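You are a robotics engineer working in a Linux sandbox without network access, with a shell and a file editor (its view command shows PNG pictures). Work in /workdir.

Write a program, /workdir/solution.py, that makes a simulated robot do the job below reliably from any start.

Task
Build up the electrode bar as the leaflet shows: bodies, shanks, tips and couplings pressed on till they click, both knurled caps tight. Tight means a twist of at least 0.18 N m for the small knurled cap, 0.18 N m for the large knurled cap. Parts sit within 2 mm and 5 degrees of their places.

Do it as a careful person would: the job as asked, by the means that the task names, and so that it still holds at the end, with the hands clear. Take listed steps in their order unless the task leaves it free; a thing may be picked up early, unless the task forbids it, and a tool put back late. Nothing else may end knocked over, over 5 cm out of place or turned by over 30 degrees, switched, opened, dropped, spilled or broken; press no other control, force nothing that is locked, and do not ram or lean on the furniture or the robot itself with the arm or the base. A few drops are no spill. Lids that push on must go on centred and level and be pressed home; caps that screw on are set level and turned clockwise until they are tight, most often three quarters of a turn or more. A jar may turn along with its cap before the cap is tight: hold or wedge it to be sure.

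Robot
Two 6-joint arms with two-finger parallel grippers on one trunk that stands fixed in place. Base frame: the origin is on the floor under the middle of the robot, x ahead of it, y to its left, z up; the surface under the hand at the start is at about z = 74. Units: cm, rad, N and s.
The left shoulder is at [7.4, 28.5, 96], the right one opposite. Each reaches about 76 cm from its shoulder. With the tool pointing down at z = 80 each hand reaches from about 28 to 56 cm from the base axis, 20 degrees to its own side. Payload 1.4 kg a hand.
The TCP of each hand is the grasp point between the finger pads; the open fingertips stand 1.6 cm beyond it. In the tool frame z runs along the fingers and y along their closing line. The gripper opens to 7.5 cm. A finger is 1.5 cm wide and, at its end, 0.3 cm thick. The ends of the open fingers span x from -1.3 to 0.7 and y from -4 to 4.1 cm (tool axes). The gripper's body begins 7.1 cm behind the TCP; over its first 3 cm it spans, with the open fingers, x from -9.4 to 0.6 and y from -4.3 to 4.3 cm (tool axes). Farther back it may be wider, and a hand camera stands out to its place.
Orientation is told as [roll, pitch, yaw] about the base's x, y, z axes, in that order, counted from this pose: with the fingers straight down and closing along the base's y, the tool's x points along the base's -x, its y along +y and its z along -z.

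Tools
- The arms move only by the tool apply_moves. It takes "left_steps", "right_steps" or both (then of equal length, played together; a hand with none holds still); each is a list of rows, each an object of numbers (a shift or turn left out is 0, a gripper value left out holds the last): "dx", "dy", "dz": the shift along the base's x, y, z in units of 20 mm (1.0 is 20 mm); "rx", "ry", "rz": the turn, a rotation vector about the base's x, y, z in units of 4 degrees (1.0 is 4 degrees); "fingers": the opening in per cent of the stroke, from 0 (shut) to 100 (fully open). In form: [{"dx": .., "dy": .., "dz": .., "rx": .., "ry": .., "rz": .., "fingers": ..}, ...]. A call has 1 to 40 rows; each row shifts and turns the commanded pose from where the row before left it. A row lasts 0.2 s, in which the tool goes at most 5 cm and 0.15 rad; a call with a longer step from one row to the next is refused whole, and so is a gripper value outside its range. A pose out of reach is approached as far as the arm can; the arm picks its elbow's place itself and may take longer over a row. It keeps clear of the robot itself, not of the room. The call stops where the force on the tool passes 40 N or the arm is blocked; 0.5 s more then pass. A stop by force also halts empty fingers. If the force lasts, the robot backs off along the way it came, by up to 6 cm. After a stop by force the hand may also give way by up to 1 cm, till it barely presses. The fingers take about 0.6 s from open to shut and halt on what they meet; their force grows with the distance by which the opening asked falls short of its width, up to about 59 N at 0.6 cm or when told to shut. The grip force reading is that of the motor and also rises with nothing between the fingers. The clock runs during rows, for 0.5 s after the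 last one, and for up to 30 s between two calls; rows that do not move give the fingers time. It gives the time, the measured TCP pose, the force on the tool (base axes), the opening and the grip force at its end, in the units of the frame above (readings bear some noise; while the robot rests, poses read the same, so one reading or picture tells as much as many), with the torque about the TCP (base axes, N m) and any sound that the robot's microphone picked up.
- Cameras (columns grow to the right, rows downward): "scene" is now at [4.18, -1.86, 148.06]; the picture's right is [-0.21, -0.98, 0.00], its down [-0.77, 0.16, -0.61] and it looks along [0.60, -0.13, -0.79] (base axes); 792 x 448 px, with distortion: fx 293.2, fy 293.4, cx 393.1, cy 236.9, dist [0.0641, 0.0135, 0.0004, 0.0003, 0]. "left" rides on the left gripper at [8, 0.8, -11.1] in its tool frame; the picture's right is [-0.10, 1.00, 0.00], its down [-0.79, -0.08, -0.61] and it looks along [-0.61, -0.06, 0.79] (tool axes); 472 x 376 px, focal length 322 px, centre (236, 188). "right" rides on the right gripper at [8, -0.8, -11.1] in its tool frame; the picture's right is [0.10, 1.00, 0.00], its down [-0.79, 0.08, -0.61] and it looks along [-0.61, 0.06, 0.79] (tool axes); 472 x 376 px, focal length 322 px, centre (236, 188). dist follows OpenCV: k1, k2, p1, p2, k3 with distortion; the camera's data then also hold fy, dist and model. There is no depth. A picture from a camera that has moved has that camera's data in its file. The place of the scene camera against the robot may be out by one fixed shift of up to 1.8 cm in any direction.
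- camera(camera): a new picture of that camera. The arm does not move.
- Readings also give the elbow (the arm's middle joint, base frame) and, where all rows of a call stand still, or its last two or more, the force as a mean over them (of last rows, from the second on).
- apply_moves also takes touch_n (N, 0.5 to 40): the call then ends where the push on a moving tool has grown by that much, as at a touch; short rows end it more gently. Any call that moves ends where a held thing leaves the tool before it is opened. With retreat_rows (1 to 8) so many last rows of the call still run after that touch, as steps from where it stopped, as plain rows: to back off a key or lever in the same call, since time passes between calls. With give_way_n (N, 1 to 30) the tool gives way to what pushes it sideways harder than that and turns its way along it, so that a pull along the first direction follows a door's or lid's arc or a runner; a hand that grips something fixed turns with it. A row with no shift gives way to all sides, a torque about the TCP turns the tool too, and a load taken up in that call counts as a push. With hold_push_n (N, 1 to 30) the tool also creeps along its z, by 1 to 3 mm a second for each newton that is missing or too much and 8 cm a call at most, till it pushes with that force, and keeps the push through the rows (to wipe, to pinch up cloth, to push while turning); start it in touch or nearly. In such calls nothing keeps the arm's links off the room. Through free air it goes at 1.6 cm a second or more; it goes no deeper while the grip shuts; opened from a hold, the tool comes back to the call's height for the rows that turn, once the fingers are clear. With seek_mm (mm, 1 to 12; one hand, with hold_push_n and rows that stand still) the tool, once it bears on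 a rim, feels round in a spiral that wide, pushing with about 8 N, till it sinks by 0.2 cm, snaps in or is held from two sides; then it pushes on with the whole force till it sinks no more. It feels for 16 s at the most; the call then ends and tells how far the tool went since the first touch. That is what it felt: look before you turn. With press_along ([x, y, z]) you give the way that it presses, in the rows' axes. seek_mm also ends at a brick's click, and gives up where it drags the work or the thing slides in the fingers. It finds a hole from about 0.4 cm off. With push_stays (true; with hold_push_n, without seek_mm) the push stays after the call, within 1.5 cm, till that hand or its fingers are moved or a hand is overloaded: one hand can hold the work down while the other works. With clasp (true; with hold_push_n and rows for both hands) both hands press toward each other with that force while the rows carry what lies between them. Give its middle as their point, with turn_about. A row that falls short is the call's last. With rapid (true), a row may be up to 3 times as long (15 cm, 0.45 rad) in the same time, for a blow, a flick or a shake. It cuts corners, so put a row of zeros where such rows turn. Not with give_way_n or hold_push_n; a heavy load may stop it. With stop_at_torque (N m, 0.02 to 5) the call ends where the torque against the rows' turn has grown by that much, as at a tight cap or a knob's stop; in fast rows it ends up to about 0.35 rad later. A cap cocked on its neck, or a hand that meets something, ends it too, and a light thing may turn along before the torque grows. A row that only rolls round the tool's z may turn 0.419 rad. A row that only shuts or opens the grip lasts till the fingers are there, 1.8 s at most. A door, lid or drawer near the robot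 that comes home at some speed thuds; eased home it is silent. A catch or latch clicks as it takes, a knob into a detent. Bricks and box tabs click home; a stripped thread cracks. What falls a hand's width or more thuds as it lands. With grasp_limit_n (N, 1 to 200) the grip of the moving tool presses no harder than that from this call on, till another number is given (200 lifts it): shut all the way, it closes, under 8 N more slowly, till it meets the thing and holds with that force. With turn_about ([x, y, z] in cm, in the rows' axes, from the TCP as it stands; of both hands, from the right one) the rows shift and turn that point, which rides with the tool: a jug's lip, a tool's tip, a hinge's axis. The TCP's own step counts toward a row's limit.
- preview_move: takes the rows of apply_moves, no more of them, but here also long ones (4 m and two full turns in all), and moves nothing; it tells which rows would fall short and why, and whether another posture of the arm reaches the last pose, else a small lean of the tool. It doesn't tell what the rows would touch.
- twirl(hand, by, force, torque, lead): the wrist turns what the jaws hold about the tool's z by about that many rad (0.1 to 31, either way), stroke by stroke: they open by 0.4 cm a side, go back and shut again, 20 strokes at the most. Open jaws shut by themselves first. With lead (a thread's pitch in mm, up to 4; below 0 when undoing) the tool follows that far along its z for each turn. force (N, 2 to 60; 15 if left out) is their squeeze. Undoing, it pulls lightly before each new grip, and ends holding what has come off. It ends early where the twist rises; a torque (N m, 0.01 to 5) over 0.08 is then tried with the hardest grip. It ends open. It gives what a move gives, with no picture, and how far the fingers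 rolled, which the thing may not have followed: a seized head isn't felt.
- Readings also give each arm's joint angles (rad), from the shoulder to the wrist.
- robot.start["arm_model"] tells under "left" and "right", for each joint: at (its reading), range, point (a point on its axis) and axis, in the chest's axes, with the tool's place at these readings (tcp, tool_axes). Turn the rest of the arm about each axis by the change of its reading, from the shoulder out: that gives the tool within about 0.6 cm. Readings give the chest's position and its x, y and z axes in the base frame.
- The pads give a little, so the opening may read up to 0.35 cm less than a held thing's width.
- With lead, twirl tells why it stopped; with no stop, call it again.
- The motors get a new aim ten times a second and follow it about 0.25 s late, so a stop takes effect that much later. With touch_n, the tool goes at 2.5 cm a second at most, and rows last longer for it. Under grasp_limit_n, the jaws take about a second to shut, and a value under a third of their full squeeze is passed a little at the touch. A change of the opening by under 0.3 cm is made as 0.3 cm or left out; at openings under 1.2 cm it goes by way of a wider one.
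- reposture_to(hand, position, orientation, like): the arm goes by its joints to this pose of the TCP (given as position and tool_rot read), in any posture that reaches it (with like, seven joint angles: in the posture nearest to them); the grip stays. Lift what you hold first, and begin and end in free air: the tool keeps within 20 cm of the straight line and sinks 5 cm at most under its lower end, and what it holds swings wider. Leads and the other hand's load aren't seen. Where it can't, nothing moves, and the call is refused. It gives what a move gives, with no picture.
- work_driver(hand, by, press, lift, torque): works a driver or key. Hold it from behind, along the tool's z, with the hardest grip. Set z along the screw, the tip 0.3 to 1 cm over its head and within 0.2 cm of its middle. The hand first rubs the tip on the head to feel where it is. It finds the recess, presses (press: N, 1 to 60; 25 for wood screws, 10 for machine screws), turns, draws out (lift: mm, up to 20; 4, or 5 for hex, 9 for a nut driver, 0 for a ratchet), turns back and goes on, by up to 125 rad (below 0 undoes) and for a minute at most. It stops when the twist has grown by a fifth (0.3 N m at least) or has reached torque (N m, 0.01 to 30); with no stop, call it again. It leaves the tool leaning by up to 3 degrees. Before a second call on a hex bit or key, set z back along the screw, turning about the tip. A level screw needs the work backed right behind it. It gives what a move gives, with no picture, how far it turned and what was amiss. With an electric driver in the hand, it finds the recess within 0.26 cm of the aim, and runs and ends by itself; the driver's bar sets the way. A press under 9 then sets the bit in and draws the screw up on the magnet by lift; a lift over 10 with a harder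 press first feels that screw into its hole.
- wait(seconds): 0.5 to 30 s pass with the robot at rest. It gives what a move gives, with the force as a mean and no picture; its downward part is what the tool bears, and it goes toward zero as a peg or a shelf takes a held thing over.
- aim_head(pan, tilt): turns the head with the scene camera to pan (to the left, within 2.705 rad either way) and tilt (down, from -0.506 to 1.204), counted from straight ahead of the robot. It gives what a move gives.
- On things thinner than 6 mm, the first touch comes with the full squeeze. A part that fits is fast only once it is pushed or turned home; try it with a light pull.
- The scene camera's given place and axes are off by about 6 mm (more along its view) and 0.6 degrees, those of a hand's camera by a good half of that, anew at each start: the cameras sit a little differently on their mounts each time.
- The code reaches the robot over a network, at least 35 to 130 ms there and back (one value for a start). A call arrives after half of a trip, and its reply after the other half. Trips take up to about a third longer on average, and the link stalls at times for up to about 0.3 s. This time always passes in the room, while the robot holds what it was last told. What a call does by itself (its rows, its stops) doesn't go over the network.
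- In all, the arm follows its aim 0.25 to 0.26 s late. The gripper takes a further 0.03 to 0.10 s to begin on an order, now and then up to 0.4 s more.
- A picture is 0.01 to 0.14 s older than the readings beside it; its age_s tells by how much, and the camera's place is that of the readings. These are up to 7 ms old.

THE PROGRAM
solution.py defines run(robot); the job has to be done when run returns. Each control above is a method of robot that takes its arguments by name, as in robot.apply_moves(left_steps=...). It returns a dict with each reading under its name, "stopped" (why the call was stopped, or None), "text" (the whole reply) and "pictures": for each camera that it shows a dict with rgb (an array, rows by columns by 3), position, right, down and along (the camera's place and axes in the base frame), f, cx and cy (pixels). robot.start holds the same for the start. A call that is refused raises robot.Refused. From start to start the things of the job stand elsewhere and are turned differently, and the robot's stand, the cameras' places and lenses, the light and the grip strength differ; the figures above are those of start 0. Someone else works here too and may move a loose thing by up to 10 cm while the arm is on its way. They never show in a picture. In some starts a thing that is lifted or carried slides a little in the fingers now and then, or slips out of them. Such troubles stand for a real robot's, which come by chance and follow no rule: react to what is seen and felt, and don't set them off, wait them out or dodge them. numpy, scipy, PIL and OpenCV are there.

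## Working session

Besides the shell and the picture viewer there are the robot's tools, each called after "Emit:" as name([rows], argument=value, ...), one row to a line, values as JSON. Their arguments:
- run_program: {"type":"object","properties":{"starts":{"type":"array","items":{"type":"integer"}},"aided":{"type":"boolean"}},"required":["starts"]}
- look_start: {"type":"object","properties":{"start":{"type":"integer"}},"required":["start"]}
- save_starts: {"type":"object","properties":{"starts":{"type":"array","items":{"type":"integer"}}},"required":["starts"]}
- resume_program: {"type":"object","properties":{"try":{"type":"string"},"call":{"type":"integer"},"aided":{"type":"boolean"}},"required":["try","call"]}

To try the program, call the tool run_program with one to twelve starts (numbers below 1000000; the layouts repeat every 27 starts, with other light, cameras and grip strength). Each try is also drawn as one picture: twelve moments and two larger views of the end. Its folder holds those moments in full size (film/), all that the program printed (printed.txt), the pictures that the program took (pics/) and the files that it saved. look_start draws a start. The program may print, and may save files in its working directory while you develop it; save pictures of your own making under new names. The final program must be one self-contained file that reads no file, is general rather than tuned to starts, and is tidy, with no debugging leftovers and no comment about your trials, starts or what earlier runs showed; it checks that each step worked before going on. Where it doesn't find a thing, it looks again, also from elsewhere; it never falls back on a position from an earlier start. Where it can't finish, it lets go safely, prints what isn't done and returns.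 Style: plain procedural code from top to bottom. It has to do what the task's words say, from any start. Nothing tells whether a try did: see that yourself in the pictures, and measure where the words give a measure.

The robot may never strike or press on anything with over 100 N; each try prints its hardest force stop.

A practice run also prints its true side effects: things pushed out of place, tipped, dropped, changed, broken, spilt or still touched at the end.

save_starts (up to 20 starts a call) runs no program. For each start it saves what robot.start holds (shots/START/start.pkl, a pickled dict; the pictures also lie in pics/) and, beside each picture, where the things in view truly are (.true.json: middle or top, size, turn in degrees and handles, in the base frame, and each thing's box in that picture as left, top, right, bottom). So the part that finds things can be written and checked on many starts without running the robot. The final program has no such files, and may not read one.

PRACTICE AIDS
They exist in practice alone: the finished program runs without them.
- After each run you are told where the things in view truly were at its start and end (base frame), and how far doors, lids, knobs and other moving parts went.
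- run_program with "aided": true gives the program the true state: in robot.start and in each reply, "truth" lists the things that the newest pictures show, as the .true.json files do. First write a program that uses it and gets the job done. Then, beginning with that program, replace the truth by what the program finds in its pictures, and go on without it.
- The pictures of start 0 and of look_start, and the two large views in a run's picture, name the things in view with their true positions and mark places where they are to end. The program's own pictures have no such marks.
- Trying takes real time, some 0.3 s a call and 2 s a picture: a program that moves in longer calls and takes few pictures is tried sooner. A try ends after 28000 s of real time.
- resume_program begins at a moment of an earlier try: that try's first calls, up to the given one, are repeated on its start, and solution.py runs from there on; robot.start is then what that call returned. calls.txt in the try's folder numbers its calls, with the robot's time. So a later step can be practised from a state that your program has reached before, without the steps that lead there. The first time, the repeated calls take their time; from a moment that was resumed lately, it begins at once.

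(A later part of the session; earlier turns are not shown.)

```bash
cd /workdir && cat src/p2_cam.py
```

```text
# ---------------------------------------------------------------------------------------------- pictures

FINGER_OUTLINE = np.array([[-4.54, 0.175, -3.04], [-0.757, -0.02, 1.31], [0.33, 0.01, 1.63], [0.55, 0.28, 1.45],
                           [0.62, 0.754, -1.208], [0.64, 1.733, -3.606]])


def nominal_mount(hand):
    """The pose of a hand's camera in its tool frame, by design."""
    s = SIDE[hand]
    axes = [[-0.0975 * s, 0.9952, 0], [-0.7872, -0.077 * s, -0.6118], [-0.6089, -0.0596 * s, 0.791]]
    return np.array([8.04, 0.79 * s, -11.03]), nearest_rotation(np.array(axes).T)


def make_view(name, picture):
    """A picture with its camera's pose and the state of the hands."""
    axes = nearest_rotation(np.array([picture['right'], picture['down'], picture['along']], float).T)
    view = dict(name=name, pos=np.array(picture['position'], float), rot=axes, f=picture['f'],
                centre=np.array([picture['cx'], picture['cy']]) - 0.5, dist=picture.get('dist'),
                image=cv2.GaussianBlur(picture['rgb'].astype(np.float32), (0, 0), 0.6),
                hands={hand: (arm['q'] + arm['slack'], arm['gap']) for hand, arm in ARM.items()})
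    if name in ARM:
        mount_pos, mount_rot = nominal_mount(name)
        rot = axes @ mount_rot.T
        q = inverse(name, view['pos'] - rot @ mount_pos, rot)
        view['hands'][name] = (q + ARM[name]['slack'], ARM[name]['gap'])
    place_view(view)
    return view


def place_view(view):
    """Sets the hands' and the camera's poses by the present calibration."""
    view['tools'] = {hand: true_chain(hand, q)[:2] for hand, (q, _) in view['hands'].items()}
    if view['name'] in ARM:
        pos, rot = view['tools'][view['name']]
        mount_pos, mount_rot = ARM[view['name']]['mount']
        view['pos'], view['rot'] = pos + rot @ mount_pos, rot @ mount_rot


def photograph(name):
    return make_view(name, WORLD['robot'].camera(camera=name)['pictures'][name])


def project(view, points):
    local = (points - view['pos']) @ view['rot']
    flat = local[..., :2] / np.maximum(local[..., 2:], 0.5)
    if view['dist'] is not None:
        r2 = np.minimum((flat ** 2).sum(-1, keepdims=True), 4)
        flat = flat * (1 + view['dist'][0] * r2 + view['dist'][1] * r2 ** 2)
    return flat * view['f'] + view['centre']


def at_height(view, pixels, height):
    """The points at this height that the pixels show."""
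    bent = flat = (np.asarray(pixels, float) - view['centre']) / view['f']
    for _ in range(0 if view['dist'] is None else 6):
        r2 = (flat ** 2).sum(-1, keepdims=True)
        flat = bent / (1 + view['dist'][0] * r2 + view['dist'][1] * r2 ** 2)
    rays = np.concatenate([flat, np.ones(flat.shape[:-1] + (1,))], -1) @ view['rot'].T
    return view['pos'] + rays * ((height - view['pos'][2]) / np.minimum(rays[..., 2:], -0.02))


def sample(image, pixels):
    grid = pixels.reshape(len(pixels), -1, 2).astype(np.float32)
    values = cv2.remap(image, grid[..., 0], grid[..., 1], cv2.INTER_LINEAR, borderMode=cv2.BORDER_REPLICATE)
    return values.reshape(pixels.shape[:-1] + image.shape[2:])


def unmasked(mask, pixels):
    """Which pixels lie in the picture and off the mask."""
    inside = ((pixels > 2) & (pixels < np.array(mask.shape[::-1]) - 3)).all(-1)
    index = np.rint(pixels * inside[..., None]).astype(int)
    return inside & (mask[index[..., 1], index[..., 0]] == 0)


def paint(mask, view, pieces, value=1):
    """Fills the outlines of convex pieces, each given by its corners."""
    for piece in pieces:
        piece = piece[(piece - view['pos']) @ view['rot'][:, 2] > 1]
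        if len(piece) > 2:
            corners = np.rint(np.clip(project(view, piece), -3000, 3000) * 8).astype(np.int32)
            cv2.fillConvexPoly(mask, cv2.convexHull(corners), value, shift=3)
    return mask


def grown(mask, pixels):
    return cv2.dilate(mask, cv2.getStructuringElement(cv2.MORPH_ELLIPSE, (2 * pixels + 1,) * 2))


def box_corners(low, high):
    return np.array([[x, y, z] for x in (low[0], high[0]) for y in (low[1], high[1]) for z in (low[2], high[2])], float)


def hand_pieces(gap, with_camera):
    """The gripper as convex pieces in its tool frame."""
    tip = np.array([[0.45, 0, 1.6], [-0.65, 0, 1.6], [0.45, 0.3, 1.6], [-0.65, 0.3, 1.6]])
    knee = np.array([[0.62, 0, -1.2], [-3.1, 0, -1.2], [0.62, 0.76, -1.2], [-3.1, 0.76, -1.2]])
    root = np.array([[0.7, 0, -5.8], [-7.4, 0, -5.8], [0.7, 2.7, -5.8], [-7.4, 2.7, -5.8]])
    foot = box_corners((-9.4, 0, -9), (0.3, 2.7, -7.2))
    pieces = [(np.vstack(pair) + [0, gap / 2, 0]) * [1, s, 1]
              for pair in ((tip, knee), (knee, root), (root, foot)) for s in (1, -1)]
    pieces += [box_corners((-9.4, -5.2, -11), (0.3, 5.2, -7.2)), box_corners((-9.4, -3.3, -9), (0.9, 3.3, -6.5))]
    if with_camera:
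        pieces += [box_corners((-7.6, -3.2, -27), (-1.1, 3.2, -11)), box_corners((-1, -1, -12), (8, 1, -10)),
                   box_corners((6, -2.8, -14.5), (11, 2.8, -9.5))]
    return pieces


def arm_mask(view, margin=2):
    """The pixels that show the robot."""
    mask = np.zeros(view['image'].shape[:2], np.uint8)
    for hand, (q, gap) in view['hands'].items():
        pos, rot = view['tools'][hand]
        paint(mask, view, [pos + piece @ rot.T for piece in hand_pieces(gap, hand != view['name'])])
        if hand != view['name']:
            joints = true_chain(hand, q)[2]
            cube = box_corners((-4.5,) * 3, (4.5,) * 3)
            paint(mask, view, [np.vstack([a + cube, b + cube]) for a, b in zip(joints[1:4], joints[2:5])])
    return grown(mask, margin)


def edge_normals(view, points, along, outward):
    """Where edge points lie in the picture, and their outward normals there."""
    pixels = project(view, points)
    normals = unit((project(view, points + 0.01 * along) - pixels)[:, ::-1] * [1, -1])
    return pixels, normals * np.sign(((project(view, points + 0.01 * outward) - pixels) * normals).sum(1))[:, None]


def find_edges(image, pixels, normals, reach, polarity):
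    """How far along each normal the best edge lies, and its strength. The colour must change by the polarity."""
    offsets = np.arange(-reach - 1, reach + 1.01, 0.5)
    line = pixels[:, None] + offsets[:, None] * normals[:, None]
    aside = (normals[:, ::-1] * [1, -1])[:, None]
    profile = (sample(image, line) + sample(image, line + aside) + sample(image, line - aside)) / 3
    change, offsets = profile[:, 2:] - profile[:, :-2], offsets[1:-1]
    size = np.linalg.norm(change, axis=2) * ((change * polarity[:, None]).sum(2) >= 0)
    peaks = np.zeros_like(size)
    peaks[:, 1:-1] = size[:, 1:-1] * (size[:, 1:-1] >= size[:, 2:]) * (size[:, 1:-1] > size[:, :-2])
    best = np.argmax(np.minimum(peaks, 25) * np.exp(-(offsets / reach) ** 2), 1).clip(1, len(offsets) - 2)
    a, b, c = (size[np.arange(len(best)), best + i] for i in (-1, 0, 1))
    return offsets[best] + 0.25 * np.clip((a - c) / np.minimum(a - 2 * b + c, -1e-3), -1, 1), peaks[np.arange(len(best)), best]


def edge_slopes(view, points, normals, pivot):
    """How far edge points move along their normals as they are shifted, or turned about the pivot."""
    local = (points - view['pos']) @ view['rot']
    depth = local[:, 2:]
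    slope = np.hstack([normals, -(normals * local[:, :2]).sum(1, keepdims=True) / depth]) * view['f'] / depth @ view['rot'].T
    return np.hstack([slope, np.cross(points - pivot, slope)])


def robust_step(slopes, shifts, strengths, reach, prior, so_far):
    """The change of the unknowns that suits most edges, its information matrix and the share of edges that agree."""
    step = np.zeros(slopes.shape[1])
    trust = np.minimum(strengths / 12, 1) * (strengths > 3)
    for scale in np.maximum(np.array([0.5, 0.3, 0.15, 0.15]) * reach, 0.5):
        weights = 0.2 * trust / (1 + ((shifts - slopes @ step) / scale) ** 2) ** 2 / scale ** 2
        information = slopes.T @ (slopes * weights[:, None])
        step = np.linalg.solve(information + prior, slopes.T @ (weights * shifts) - prior @ so_far)
    return step, information, np.mean((np.abs(shifts - slopes @ step) < 0.9) & (strengths > 3))


def spread(*sigmas):
    return np.diag(1 / np.array(sigmas, float) ** 2)


def fit_mount(hand, views):
    """Finds how the camera sits on the hand, from where its pictures show the fingers."""
    counts = (14, 4, 2, 7, 12)
    line = np.vstack([a + (b - a) * (np.arange(n)[:, None] + 0.5) / n
                      for a, b, n in zip(FINGER_OUTLINE, FINGER_OUTLINE[1:], counts)])
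    along = np.repeat(np.diff(FINGER_OUTLINE, axis=0), counts, axis=0)
    inner = np.arange(len(line)) < sum(counts[:2])
    nominal = nominal_mount(hand)

    def finger_edges(view, mount):
        gap = view['hands'][hand][1]
        seen = ~inner | (gap > 2.5)
        camera = dict(view, pos=mount[0], rot=mount[1])
        for s in (1, -1):
            points = (line[seen] + [0, gap / 2, 0]) * [1, s, 1]
            pixels = project(camera, points)
            ahead = project(camera, points + 0.01 * along[seen] * [1, s, 1]) - pixels
            yield camera, points, pixels, unit(ahead[:, ::-1] * [s, -s])

    shifts = np.stack(np.meshgrid(*[np.arange(-0.9, 0.91, 0.1)] * 3), -1).reshape(-1, 3)
    score = -8 * (shifts ** 2).sum(1)
    for view in views:
        bright = np.log(view['image'].sum(2) + 20)
        for camera, points, _, normals in finger_edges(view, nominal):
            pixels = project(camera, points - shifts[:, None])
            score += np.clip(sample(bright, pixels + 2 * normals) - sample(bright, pixels - 2 * normals), -0.3, 0.3).sum(1)
    mount = (nominal[0] + shifts[np.argmax(score)], nominal[1])
    for reach in (4, 3, 2, 2):
        found = [(-edge_slopes(camera, points, normals, mount[0]),
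                  *find_edges(view['image'], pixels, normals, reach, np.ones((len(points), 3))))
                 for view in views for camera, points, pixels, normals in finger_edges(view, mount)]
        so_far = np.r_[mount[0] - nominal[0], turn_vector(mount[1] @ nominal[1].T)]
        step, information, _ = robust_step(*map(np.concatenate, zip(*found)), reach, spread(.3, .3, .3, .004, .004, .004), so_far)
        mount = (mount[0] + step[:3], turn(step[3:]) @ mount[1])
    ARM[hand]['mount'] = mount
    ARM[hand]['mount seen'] = (so_far + step, information + spread(.3, .3, .3, .004, .004, .004))


# ---------------------------------------------------------------------------------------------- the bar

BAR_HALF = np.array([2.4, 15.66])
BAR_TOP = 4.2
PLATE_HALF = np.array([4.83, 16.52])
PLATE_TOP = 0.8
HOLES = {'IN': (13.8, 0.5), 'LONG': (9.2, 0.81), 'SMALL': (3.2, 0.81),
         'LARGE': (-3.2, 0.81), 'SHORT': (-9.2, 0.81), 'OUT': (-13.8, 0.5)}


def bar_edge_table():
    """Points on the bar's edges, each with its direction, outward side, face and colour change."""
    rows = []

    def add(a, b, outward, face, polarity):
        a, b = np.array(a, float), np.array(b, float)
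        count = max(2, round(np.linalg.norm(b - a) / 0.5))
        rows.extend((a + (b - a) * (i + 0.5) / count, unit(b - a), outward, face, polarity) for i in range(count))

    for half, z, on_top, polarity in ((BAR_HALF, BAR_TOP, True, (-1, 0, 0)), (BAR_HALF, PLATE_TOP, False, (-1, 0.5, 0.5)),
                                      (PLATE_HALF, PLATE_TOP, True, (0, 0, 0))):
        x, y = half
        for s in (1, -1):
            add((s * x, -y, z), (s * x, y, z), (s, 0, 0), UP if on_top else (s, 0, 0), polarity)
            add((-x, s * y, z), (x, s * y, z), (0, s, 0), UP if on_top else (0, s, 0), polarity)
    for y, radius in HOLES.values():
        for angle in np.arange(16) * np.pi / 8:
            out = np.array([np.cos(angle), np.sin(angle), 0])
            rows.append(([0, y, BAR_TOP] + radius * out, np.cross(UP, out), out, UP, (0, 0, 0)))
        for s in (1, -1) if radius > 0.6 else ():
            x, z = -BAR_HALF[0], 3.24 + 0.69 * s
            add((x, y - 1.83, z), (x, y + 1.83, z), (0, 0, s), (-1, 0, 0), (0, -1, -1))
            add((x, y + 1.83 * s, 2.55), (x, y + 1.83 * s, 3.93), (0, s, 0), (-1, 0, 0), (0, -1, -1))
    return np.array([[np.array(v, float) for v in row] for row in rows]).transpose(1, 0, 2)


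BAR_EDGES = bar_edge_table()


def hidden_by_box(points, eye, low, high):
    rays = np.where(np.abs(eye - points) < 1e-9, 1e-9, eye - points)
    a, b = (low - points) / rays, (high - points) / rays
    enter, leave = np.minimum(a, b).max(-1), np.maximum(a, b).min(-1)
    return (leave > enter) & (leave > 0) & (enter < 1)


def copper_evidence(view):
    """For each pixel, from -1 to 1: is it redder than the bench and the robot?"""
    log = np.log(view['image'] + 8)
    return np.clip((log[..., 0] - log[..., 1] - 0.15) * 6, -1, 1)


def camera_on_bar(view):
    """The view with its camera's pose in the bar's frame."""
    pos, rot = WORLD['bar']
    return dict(view, pos=rot.T @ (view['pos'] - pos), rot=rot.T @ view['rot'])


def aim_at_bar(camera, mask):
    """Turns an uncalibrated camera till the bar's outline covers the copper in its picture."""
    copper = cv2.resize(copper_evidence(camera) * (mask == 0), None, fx=0.25, fy=0.25, interpolation=cv2.INTER_AREA)
    corners = box_corners((*-BAR_HALF, PLATE_TOP), (*BAR_HALF, BAR_TOP))
    turns = np.stack(np.meshgrid(np.arange(-9, 10), np.arange(-9, 10), np.arange(-8, 9, 2)), -1).reshape(-1, 3)
    rots = camera['rot'] @ turn(np.radians(turns))
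    scores = -0.3 * (turns ** 2).sum(1)
    for i, rot in enumerate(rots):
        outline = cv2.convexHull((4 * (project(dict(camera, rot=rot), corners) - 1.5)).astype(np.int32))
        scores[i] += (copper * cv2.fillConvexPoly(np.zeros(copper.shape, np.uint8), outline, 1, shift=4)).sum()
    camera['rot'] = rots[np.argmax(scores)]


def fit_bar(camera, mask, reaches, prior):
    """Moves a camera, given in the bar's frame, till the bar's edges fit. Gives the agreement and the information."""
    points, along, outward, faces, polarity = BAR_EDGES
    start = camera['pos'], camera['rot']
    for reach in reaches:
        pixels, normals = edge_normals(camera, points, along, outward)
        seen = (unit(camera['pos'] - points) * faces).sum(1) > 0.2
        seen &= ~hidden_by_box(points, camera['pos'], np.r_[0.02 - BAR_HALF, 0], np.r_[BAR_HALF, BAR_TOP] - 0.02)
        seen &= unmasked(mask, pixels) & ((points - camera['pos']) @ camera['rot'][:, 2] > 3)
        if seen.sum() < 30:
            return 0.0, None
        shifts, strengths = find_edges(camera['image'], pixels[seen], normals[seen], reach, polarity[seen])
        so_far = np.r_[camera['pos'] - start[0], turn_vector(camera['rot'] @ start[1].T)]
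        slopes = -edge_slopes(camera, points[seen], normals[seen], camera['pos'])
        step, information, agreement = robust_step(slopes, shifts, strengths, reach, prior, so_far)
        camera['pos'], camera['rot'] = camera['pos'] + step[:3], turn(step[3:]) @ camera['rot']
    return agreement, information


def top_view(view, channel, height, cell):
    """A channel of the picture laid out as a map of the bench at this height, and the place of each cell."""
    x, y = np.meshgrid(np.arange(22, 100, cell), np.arange(-80, 65, cell), indexing='ij')
    places = np.stack([x, y, np.full(x.shape, float(height))], -1)
    pixels = project(view, places)
    return sample(channel.astype(np.float32), pixels) * unmasked(arm_mask(view), pixels), places


def best_rectangle(evidence, places, half, yaws):
    """The middle and the yaw of the rectangle that covers most evidence on a map, and the share that it covers."""
    cell = places[1, 0, 0] - places[0, 0, 0]
    reach = int(np.hypot(*half) / cell) + 1
    grid = np.stack(np.meshgrid(*[np.arange(-reach, reach + 1) * cell] * 2, indexing='ij'), -1)
    best = (-np.inf,)
    for yaw in yaws:
        kernel = (np.abs(grid @ about(2, yaw)[:2, :2]) < half).all(-1).astype(np.float32)
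        cover = cv2.filter2D(evidence.astype(np.float32), -1, kernel / kernel.sum(), borderType=cv2.BORDER_CONSTANT)
        index = np.unravel_index(np.argmax(cover), cover.shape)
        best = max(best, (cover[index], yaw, tuple(places[index][:2])))
    return np.array(best[2]), best[1], best[0]


def find_bar(view):
    """Finds the bar in a picture from the head."""
    evidence, places = top_view(view, copper_evidence(view), TABLE + BAR_TOP - 1, 0.4)
    middle, yaw, share = best_rectangle(evidence, places, BAR_HALF, np.radians(np.arange(-60, 61, 2)))
    if share < 0.5:
        raise Trouble("the bar isn't in view")
    WORLD['bar'] = (np.r_[middle, TABLE], about(2, yaw))


def calibrate():
    """Fits the bar's pose and each arm's joint offsets, shift and camera mount to all sightings of the bar."""
    for _ in range(3):
        bar_pos, bar_rot = WORLD['bar']
        matrix, vector = np.zeros((34, 34)), np.zeros(34)

        def add(slopes, weight, error):
            matrix[:] += slopes.T @ weight @ slopes
            vector[:] += slopes.T @ weight @ error

        unknown = np.eye(34)
        add(unknown[:4], spread(3, 3, 0.05, 0.1), np.array([0, 0, TABLE - bar_pos[2], 0]))
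        for i, (hand, arm) in enumerate(ARM.items()):
            joints, shift, mount = np.split(unknown[4 + 15 * i:19 + 15 * i], (6, 9))
            nominal, (seen, information) = nominal_mount(hand), arm['mount seen']
            add(joints, spread(0.008, 0.01, 0.014, 0.05, 0.05, 0.05), -arm['offset'])
            add(mount, information, seen - np.r_[arm['mount'][0] - nominal[0], turn_vector(arm['mount'][1] @ nominal[1].T)])
            home = np.array([35, 25 * SIDE[hand], 90.0])
            pos, _, points, axes = true_chain(hand, inverse(hand, home, TOOL_DOWN))
            add(np.cross(axes, pos - points).T @ joints + shift, spread(0.6, 0.6, 0.6), home - pos)
            for q, camera_pos, camera_rot, covariance in arm['sightings']:
                pos, rot, points, axes = true_chain(hand, q)
                eye = pos + rot @ arm['mount'][0]
                measured = bar_pos + bar_rot @ camera_pos
                error = np.r_[measured - eye, turn_vector(bar_rot @ camera_rot @ (rot @ arm['mount'][1]).T)]
                slopes = np.hstack([np.cross(axes, eye - points), axes]).T @ joints + np.kron(np.eye(2), rot) @ mount
                slopes[:3] += shift - unknown[:3]
                slopes[:, 3] = -np.r_[np.cross(UP, measured - bar_pos), UP]
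                both = np.kron(np.eye(2), bar_rot)
                weight = np.linalg.inv(both @ covariance @ both.T + np.diag([0.06 ** 2] * 3 + [0.0025 ** 2] * 3))
                add(slopes, weight / (1 + error @ weight @ error / 20 * arm['calibrated']), error)
        step = np.linalg.solve(matrix, vector)
        WORLD['bar'] = (bar_pos + step[:3], about(2, step[3]) @ bar_rot)
        for arm, change in zip(ARM.values(), step[4:].reshape(2, 15)):
            arm['offset'], arm['shift'] = arm['offset'] + change[:6], arm['shift'] + change[6:9]
            arm['mount'] = (arm['mount'][0] + change[9:12], turn(change[12:]) @ arm['mount'][1])


def sight_bar(view, mask):
    """Measures a hand camera's pose against the bar and keeps the sighting. Gives that camera, or None."""
    arm = ARM[view['name']]
    camera = camera_on_bar(view)
    if arm['calibrated']:
        agreement, information = fit_bar(camera, mask, (8, 5, 3, 2, 2), spread(.5, .5, .5, .02, .02, .02))
    else:
        aim_at_bar(camera, mask)
        agreement, information = fit_bar(camera, mask, (12, 10, 8, 6, 4, 3, 2, 2), spread(1.5, 1.5, 1.5, .1, .1, .1))
    if agreement < 0.68:
        return None
    covariance = np.linalg.inv(information + spread(2, 2, 2, .2, .2, .2))
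    arm['sightings'].append((view['hands'][view['name']][0], camera['pos'], camera['rot'], covariance))
    return camera
```

```bash
cd /workdir && cat src/p3_things.py
```

```text
# ---------------------------------------------------------------------------------------------- things

def turned_shape(colour, *pieces):
    """A turned part. Each piece is a convex run of (height, radius) from the end that goes in first."""
    angles = np.arange(20) * np.pi / 10
    ring = np.stack([np.cos(angles), np.sin(angles), 0 * angles], -1) * 1.008
    radius = max(r for piece in pieces for _, r in piece)
    length = max(z for piece in pieces for z, _ in piece)
    lying = [(about(2, yaw) @ about(1, np.pi / 2), radius) for yaw in np.radians(np.arange(0, 360, 15))]
    return dict(colour=colour, radius=radius, length=length, middle=np.array([0, 0, length / 2]), extent=length,
                pieces=[np.vstack([ring * r + z * UP for z, r in piece]) for piece in pieces],
                drums=np.array([(piece[0][0], piece[-1][0], max(r for _, r in piece)) for piece in pieces]),
                rests=[(np.eye(3), length / 2)] + lying)


def block_shape(colour, size, tilt, yaws):
    half = np.array(size) / 2
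    corners = box_corners(-half, half)
    height = -(corners @ about(1, tilt).T)[:, 2].min()
    return dict(colour=colour, half=half, middle=np.zeros(3), extent=max(size), pieces=[corners],
                rests=[(about(2, yaw) @ about(1, tilt), height) for yaw in np.radians(yaws)])


def drum(low, high, radius):
    return [(low, radius), (high, radius)]


def body(r):
    return turned_shape('copper', drum(0, 1.57, 0.78), drum(1.57, 3.55, r), drum(3.55, 4.35, r - 0.35))


def pin(r):
    return turned_shape('dark', drum(0, 1.55, r), drum(1.55, 1.75, r + 0.35), [(1.75, r), (3.5, r), (4.1, 0.4 * r)])


def cap(r):
    return turned_shape('copper', [(0, r), (2.6, r), (2.75, r - 0.13)])


def shank(length):
    return turned_shape('copper', drum(0, 1.6, 0.78), drum(1.6, length - 1.05, 1.07), drum(length - 1.05, length, 0.69))


def coupling(colour):
    return turned_shape(colour, drum(0, 1.38, 0.49), drum(1.38, 3.42, 0.99), drum(3.42, 4.65, 0.53))


TIP = turned_shape('copper', [(0, 0.92), (1.5, 0.92), (1.85, 0.78), (2.15, 0.35)])
SHAPES = {'leaflet': block_shape('white', (0.3, 42.4, 30), 0.52, np.arange(-30, 31, 3)),
          'white holder': block_shape('white', (11.2, 12, 2.6), 0, np.arange(0, 180, 6)),
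          'black holder': block_shape('dark', (10.4, 17, 2.8), 0, np.arange(0, 180, 6)),
          'small body': body(1.24), 'large body': body(1.64),
          'small bush': turned_shape('yellow', drum(0, 2.75, 0.67)), 'large bush': turned_shape('yellow', drum(0, 2.75, 0.87)),
          'small pin': pin(0.29), 'large pin': pin(0.47), 'small cap': cap(1.21), 'large cap': cap(1.63),
          'long tube': turned_shape('white', drum(0, 7.8, 0.35)), 'short tube': turned_shape('white', drum(0, 5.8, 0.35)),
          'long shank': shank(7.6), 'short shank': shank(5.6), 'first tip': TIP, 'second tip': TIP,
          'blue coupling': coupling('blue'), 'red coupling': coupling('red')}
FURNITURE = ('leaflet', 'white holder', 'black holder')
TUBE_FOOT, HOLDER_TOP = 0.6, 2.8

# The leaflet's order. For each part: its hole, the height of its foot on the bar, how far above
# that it meets what it goes into or over, and how it is fastened.
STEPS = {'small body': ('SMALL', 2.63, (1.57,), 'press'), 'large body': ('LARGE', 2.63, (1.57,), 'press'),
         'small bush': ('SMALL', 5.6, (1.4,), None), 'large bush': ('LARGE', 5.6, (1.4,), None),
         'small pin': ('SMALL', 5.8, (1.55,), None), 'large pin': ('LARGE', 5.8, (1.55,), None),
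         'small cap': ('SMALL', 6.2, (3.7, 0.8), 'screw'), 'large cap': ('LARGE', 6.2, (3.7, 0.8), 'screw'),
         'long tube': ('LONG', 1.6, (2.6,), None), 'short tube': ('SHORT', 1.6, (2.6,), None),
         'long shank': ('LONG', 2.6, (6.8, 1.6), 'press'), 'short shank': ('SHORT', 2.6, (4.8, 1.6), 'press'),
         'first tip': ('LONG', 9.15, (1.05,), 'press'), 'second tip': ('SHORT', 7.15, (1.05,), 'press'),
         'blue coupling': ('IN', 2.82, (1.38,), 'press'), 'red coupling': ('OUT', 2.82, (1.38,), 'press')}

THINGS = {}     # for each thing: its shape, its pose and its state ('lost', 'loose', 'held' or 'mounted')


def middle_of(thing):
    return thing['pos'] + thing['rot'] @ thing['middle']


def placed(thing, middle, rot, sunk=0.0):
    """A copy of the thing at another pose. So much of its lower end is sunk out of sight."""
    return dict(thing, pos=middle - rot @ thing['middle'], rot=rot, sunk=sunk)


def pieces_of(thing):
    floor = [-np.inf, -np.inf, thing['sunk'] or -np.inf]
    return [thing['pos'] + np.maximum(piece, floor) @ thing['rot'].T for piece in thing['pieces']]


def seat_of(name):
    """A copy of the part at its place on the bar."""
    hole, height, entries, _ = STEPS[name]
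    pos, rot = compose(WORLD['bar'], np.array([0, HOLES[hole][0], height]), np.eye(3))
    return dict(THINGS[name], pos=pos, rot=rot, sunk=entries[-1] * ('cap' not in name and 'tip' not in name), entries=entries)


def bar_pieces():
    pos, rot = WORLD['bar']
    return [pos + box_corners((*-half, 0), (*half, top)) @ rot.T for half, top in ((BAR_HALF, BAR_TOP), (PLATE_HALF, PLATE_TOP))]


def evidence(view, colour):
    """For each pixel, from -1 to 1: has it this colour? Colours are judged against the bench's."""
    if 'colours' not in view:
        log = np.log(view['image'] + 10)
        tones = np.stack([log[..., 0] - log[..., 1], log[..., 2] - log[..., 1], log[..., 1]], -1)
        grey = np.median(tones[arm_mask(view) > 0], axis=0)
        bench = (tones[..., 0] < grey[0] - 0.14) & (np.abs(tones[..., 1] - grey[1]) < 0.16) & (tones[..., 2] > 4.1)
        u, v, light = np.moveaxis(tones - (np.median(tones[bench], axis=0) if bench.sum() > 2000 else [-0.24, 0, 4.85]), -1, 0)
        size, hue = np.hypot(u, v), np.degrees(np.arctan2(v, u))

        def tint(low, high, least):
            return np.minimum(np.minimum(hue - low, high - hue) / 5, (size - least) / 0.12)

        neutral = (0.2 - np.hypot(np.maximum(u - 0.25, 0), v)) / 0.08
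        brass = np.minimum(tint(-75, -25, 0.33), 0.4)
        white = np.minimum(neutral, np.minimum((u - 0.12) / 0.06, (light + 0.2) / 0.25))
        view['colours'] = dict(
            copper=np.maximum(tint(-54, -14, 0.36), np.minimum(white, np.minimum((light - 0.4) / 0.1, 0.4))),
            yellow=tint(-90, -54, 0.36), red=np.maximum(tint(-18, 12, 0.6), brass), blue=np.maximum(tint(70, 140, 0.22), brass),
            dark=np.minimum(neutral, np.minimum((2.5 * u - light - 0.65) / 0.2, (-0.12 - light) / 0.12)), white=white,
            bench=np.minimum((0.14 - u) / 0.05, (0.14 - np.abs(v)) / 0.05))
    return np.clip(view['colours'][colour], -1, 1).astype(np.float32)


def clutter(view, thing):
    """The pixels where the thing can't be told from what else is known, and those where it may be hidden."""
    alike, other = arm_mask(view), np.zeros(view['image'].shape[:2], np.uint8)
    bar, plate = bar_pieces()
    paint(alike if thing['colour'] == 'copper' else other, view, [bar])
    if thing['colour'] == 'dark':
        alike |= paint(np.zeros_like(other), view, [plate]) & ~other
    for known in THINGS.values():
        if known['name'] != thing['name'] and known['state'] != 'lost':
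            same = known['colour'] == thing['colour'] or known['name'] == 'leaflet' or (thing['colour'], known['name']) == ('dark', 'white holder')
            if same or 'tube' not in thing['name'] or known['name'] != 'black holder':
                paint(alike if same else other, view, pieces_of(known))
    return grown(alike, 2), grown(other, 1)


def outline(view, thing):
    """Points along the thing's outline in a picture, their pixels and their outward normals."""
    hulls = []
    for piece in pieces_of(thing):
        corners = piece[cv2.convexHull(project(view, piece).astype(np.float32), returnPoints=False).ravel()]
        pixels = project(view, corners)
        sides = np.roll(pixels, -1, 0) - pixels
        hulls.append((corners, pixels, unit(sides[:, ::-1] * [1, -1]), np.r_[0, np.cumsum(np.linalg.norm(sides, axis=1))]))
    spacing = max(2.0, sum(hull[3][-1] for hull in hulls) / 200)
    found = []
    for corners, _, normals, run in hulls:
        where = np.interp(np.arange(spacing / 2, run[-1], spacing), run, np.arange(len(run)))
        side = where.astype(int)
        points = corners[side] + (where % 1)[:, None] * (np.roll(corners, -1, 0) - corners)[side]
        pixels = project(view, points)
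        beyond = pixels + 1.2 * normals[side]
        free = np.all([((beyond[:, None] - hull[1]) * hull[2]).sum(2).max(1) > 0 for hull in hulls], axis=0)
        found.append((points[free], pixels[free], normals[side][free]))
    return [np.concatenate(column) for column in zip(*found)]


def refine(thing, view, prior, reaches=(0.6, 0.4, 0.25, 0.15, 0.15), mask=None):
    """Moves a copy of the thing till its outline fits. It gets the share of edges that agree, and that was in view."""
    thing, start = dict(thing, fit=0.0, seen=0.0), thing
    if not in_picture(view, middle_of(thing), thing['extent'] / 2):
        return thing
    image = 20 * evidence(view, thing['colour'])[..., None]
    mask = np.bitwise_or(*clutter(view, thing)) if mask is None else mask
    grain = max(0.08, thing['extent'] / 60)
    for reach in reaches:
        middle = middle_of(thing)
        points, pixels, normals = outline(view, thing)
        seen = unmasked(mask, pixels)
        if seen.sum() < 8:
            return dict(start, fit=0.0, seen=0.0)
        scale = max(1.0, grain * view['f'] / np.linalg.norm(middle - view['pos']))
        shifts, strengths = find_edges(image, pixels[seen], normals[seen], round(scale * reach / 0.08), -np.ones((seen.sum(), 1)))
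        slopes = edge_slopes(view, points[seen], normals[seen], middle)
        step, information, fit = robust_step(slopes / scale, shifts / scale, strengths, reach / 0.08, prior, change_of(start, thing))
        thing = dict(changed(thing, step), fit=fit, seen=seen.mean(), information=information)
    return thing


def change_of(thing, moved):
    return np.r_[middle_of(moved) - middle_of(thing), turn_vector(moved['rot'] @ thing['rot'].T)]


def changed(thing, step):
    return placed(thing, middle_of(thing) + step[:3], turn(step[3:]) @ thing['rot'], thing['sunk'])


def in_picture(view, point, radius=0.0):
    depth = (point - view['pos']) @ view['rot'][:, 2]
    return depth > 5 and (np.abs(project(view, point) - view['centre']) < view['centre'] + radius * view['f'] / depth).all()


def resting_prior(thing, height):
    """How freely a thing at rest may differ from its guessed pose, given how well its height is known."""
    tilt = 0.005 if thing['rot'][2, 2] > 0.8 and not thing['sunk'] else height / 4
    return spread(2, 2, height, tilt, tilt, 0.3)


def weighed(view, thing):
    """The evidence for the thing, without what else is known."""
    alike, other = clutter(view, thing)
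    image = evidence(view, thing['colour'])
    return np.where(other > 0, np.maximum(image, 0), image) * (alike == 0)


def seeds(view, image, thing, height):
    """The places on the bench where patches of the picture could be the thing."""
    patches = cv2.morphologyEx((image > 0.45).astype(np.uint8), cv2.MORPH_CLOSE, np.ones((3, 3), np.uint8))
    count, labels, stats, _ = cv2.connectedComponentsWithStats(patches)
    depth = cv2.blur(patches.astype(np.float32), (2 * int(thing['extent']) + 3,) * 2)
    for label in np.flatnonzero(stats[:, 4] > 12)[1:]:
        rows, columns = np.nonzero(labels == label)
        weights = depth[rows, columns] ** 4
        place = at_height(view, np.array([columns @ weights, rows @ weights]) / weights.sum(), height)
        area = stats[label, 4] * (np.linalg.norm(place - view['pos']) / view['f']) ** 2
        if 0.03 < area / thing['extent'] ** 2 < 8 and 20 < place[0] < 95 and -80 < place[1] < 60:
            yield place


def best_rest(thing, seed, views, images):
    """The thing in that resting pose near a seed in which it covers most evidence. That area is its merit."""
    cell = max(0.2, thing['extent'] / 30)
    shift, half = 14, int(0.65 * thing['extent'] / cell) + 6
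    grid = np.stack(np.meshgrid(*[np.arange(-half - shift, half + shift + 1) * cell] * 2, [0.0]), -1)[:, :, 0] + seed
    maps = []
    for view, image in zip(views, images):
        if in_picture(view, seed):
            pixels = project(view, grid)
            maps.append((view, sample(image, pixels) * unmasked(np.zeros(image.shape), pixels)))
    maps = sorted(maps, key=lambda pair: -np.abs(pair[1][half:-half, half:-half]).sum())[:3]
    rests = [(rot, TABLE + height, 0.0) for rot, height in thing['rests']]
    if 'tube' in thing['name']:
        rests[0] = (np.eye(3), rests[0][1] + TUBE_FOOT, HOLDER_TOP - TUBE_FOOT)
    best = dict(thing, merit=0.0)
    for rot, height, sunk in rests if maps else ():
        guess, score = placed(thing, np.r_[seed[:2], height], rot, sunk), 0
        for view, flat in maps:
            stencil, down = np.zeros((8 * half + 4,) * 2, np.uint8), view['pos'][2] - seed[2]
            for piece in pieces_of(guess):
                cast = view['pos'] + (piece - view['pos']) * down / np.maximum(view['pos'][2] - piece[:, 2:], 1) - seed
                cv2.fillConvexPoly(stencil, cv2.convexHull(np.rint(32 * (cast[:, :2] / cell + half) + 12).astype(np.int32)), 255, shift=3)
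            stencil = cv2.resize(stencil, None, fx=0.25, fy=0.25, interpolation=cv2.INTER_AREA).astype(np.float32) / 255
            cover = cv2.matchTemplate(flat, stencil, cv2.TM_CCORR)
            score = score + (0.9 * cv2.dilate(cover, np.ones((3, 3))) + 0.1 * cover) * cell ** 2 * down / np.linalg.norm(view['pos'] - seed) / len(maps)
        row, column = np.unravel_index(np.argmax(score), score.shape)
        if score[row, column] > best['merit']:
            best = dict(guess, merit=score[row, column], pos=guess['pos'] + cell * np.array([column - shift, row - shift, 0]))
    return dict(best, fit=None)


def fuse(thing, views, height):
    """Fits a thing at rest in each picture, and weighs the results."""
    matrix, vector, fits = resting_prior(thing, height), np.zeros(6), [(0.0, 1e-3)]
    for view in views:
        found = refine(thing, view, resting_prior(thing, min(height, 0.15)))
        fits.append((found['fit'], found['seen']))
        if found['fit'] > 0.45 and found['seen'] > 0.3:
            ray = np.r_[middle_of(found) - view['pos'], 0, 0, 0]
            noise = np.diag([(0.006 * np.linalg.norm(ray)) ** 2] * 3 + [0.01 ** 2] * 3) + np.outer(ray, ray) * 0.06 ** 2
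            weight = np.linalg.inv(np.linalg.inv(found['information'] + spread(9, 9, 9, 2, 2, 2)) + noise)
            matrix, vector = matrix + weight, vector + weight @ change_of(thing, found)
    fit, seen = np.transpose(fits)
    return dict(changed(thing, np.linalg.solve(matrix, vector)), fit=fit @ seen ** 2 / (seen @ seen), seen=seen.max())


def settle(thing, views):
    """Refines a thing that was just found. It may lie on the bar's plate, and either way round."""
    bar_pos, bar_rot = WORLD['bar']
    ends = (thing['pos'] + np.outer(np.linspace(0, 2, 5), thing['rot'] @ thing['middle']) - bar_pos) @ bar_rot
    height = 0.5 if 'drums' in thing and (np.abs(ends[:, :2]) < PLATE_HALF + 0.8).all(1).any() else 0.05
    found = fuse(thing, views, height)
    if len(thing['pieces']) > 1 and abs(thing['rot'][2, 2]) < 0.5:
        back = fuse(placed(found, middle_of(found), found['rot'] @ about(0, np.pi)), views, height)
        found = back if back['fit'] > found['fit'] else found
    return found


def search(names, views):
    """Looks for lost things in these pictures, the plainest first."""
    for colour in dict.fromkeys(THINGS[name]['colour'] for name in names):
        guesses = {}
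        while lost := [THINGS[name] for name in names if THINGS[name]['state'] == 'lost' and THINGS[name]['colour'] == colour]:
            images = [weighed(view, lost[0]) for view in views]
            height = TABLE + lost[0]['rests'][0][1] + (1.7 if 'tube' in lost[0]['name'] else 0)
            for place in [place for view, image in zip(views, images) for place in seeds(view, image, lost[0], height)]:
                for thing in lost:
                    if all(np.linalg.norm(place - key[1:]) > 1.8 for key in guesses if key[0] == thing['name']):
                        guesses[(thing['name'], *place)] = best_rest(thing, place, views, images)
            while guesses:
                key = max(guesses, key=lambda key: guesses[key]['merit'])
                found = guesses[key]
                if found['merit'] <= 0.2 or found['fit'] is not None:
                    break
                found = settle(found, views)
                guesses[key] = dict(found, merit=found['merit'] * found['fit'] ** 2 * (found['fit'] > 0.5 and found['seen'] > 0.4))
            if not guesses or found['merit'] <= 0.2:
                break
            THINGS[found['name']] = dict(found, state='loose')
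            guesses = {key: guess for key, guess in guesses.items() if key[0] != found['name']
                       and np.linalg.norm(middle_of(guess) - middle_of(found)) > (guess['extent'] + found['extent']) / 2 + 1}
```

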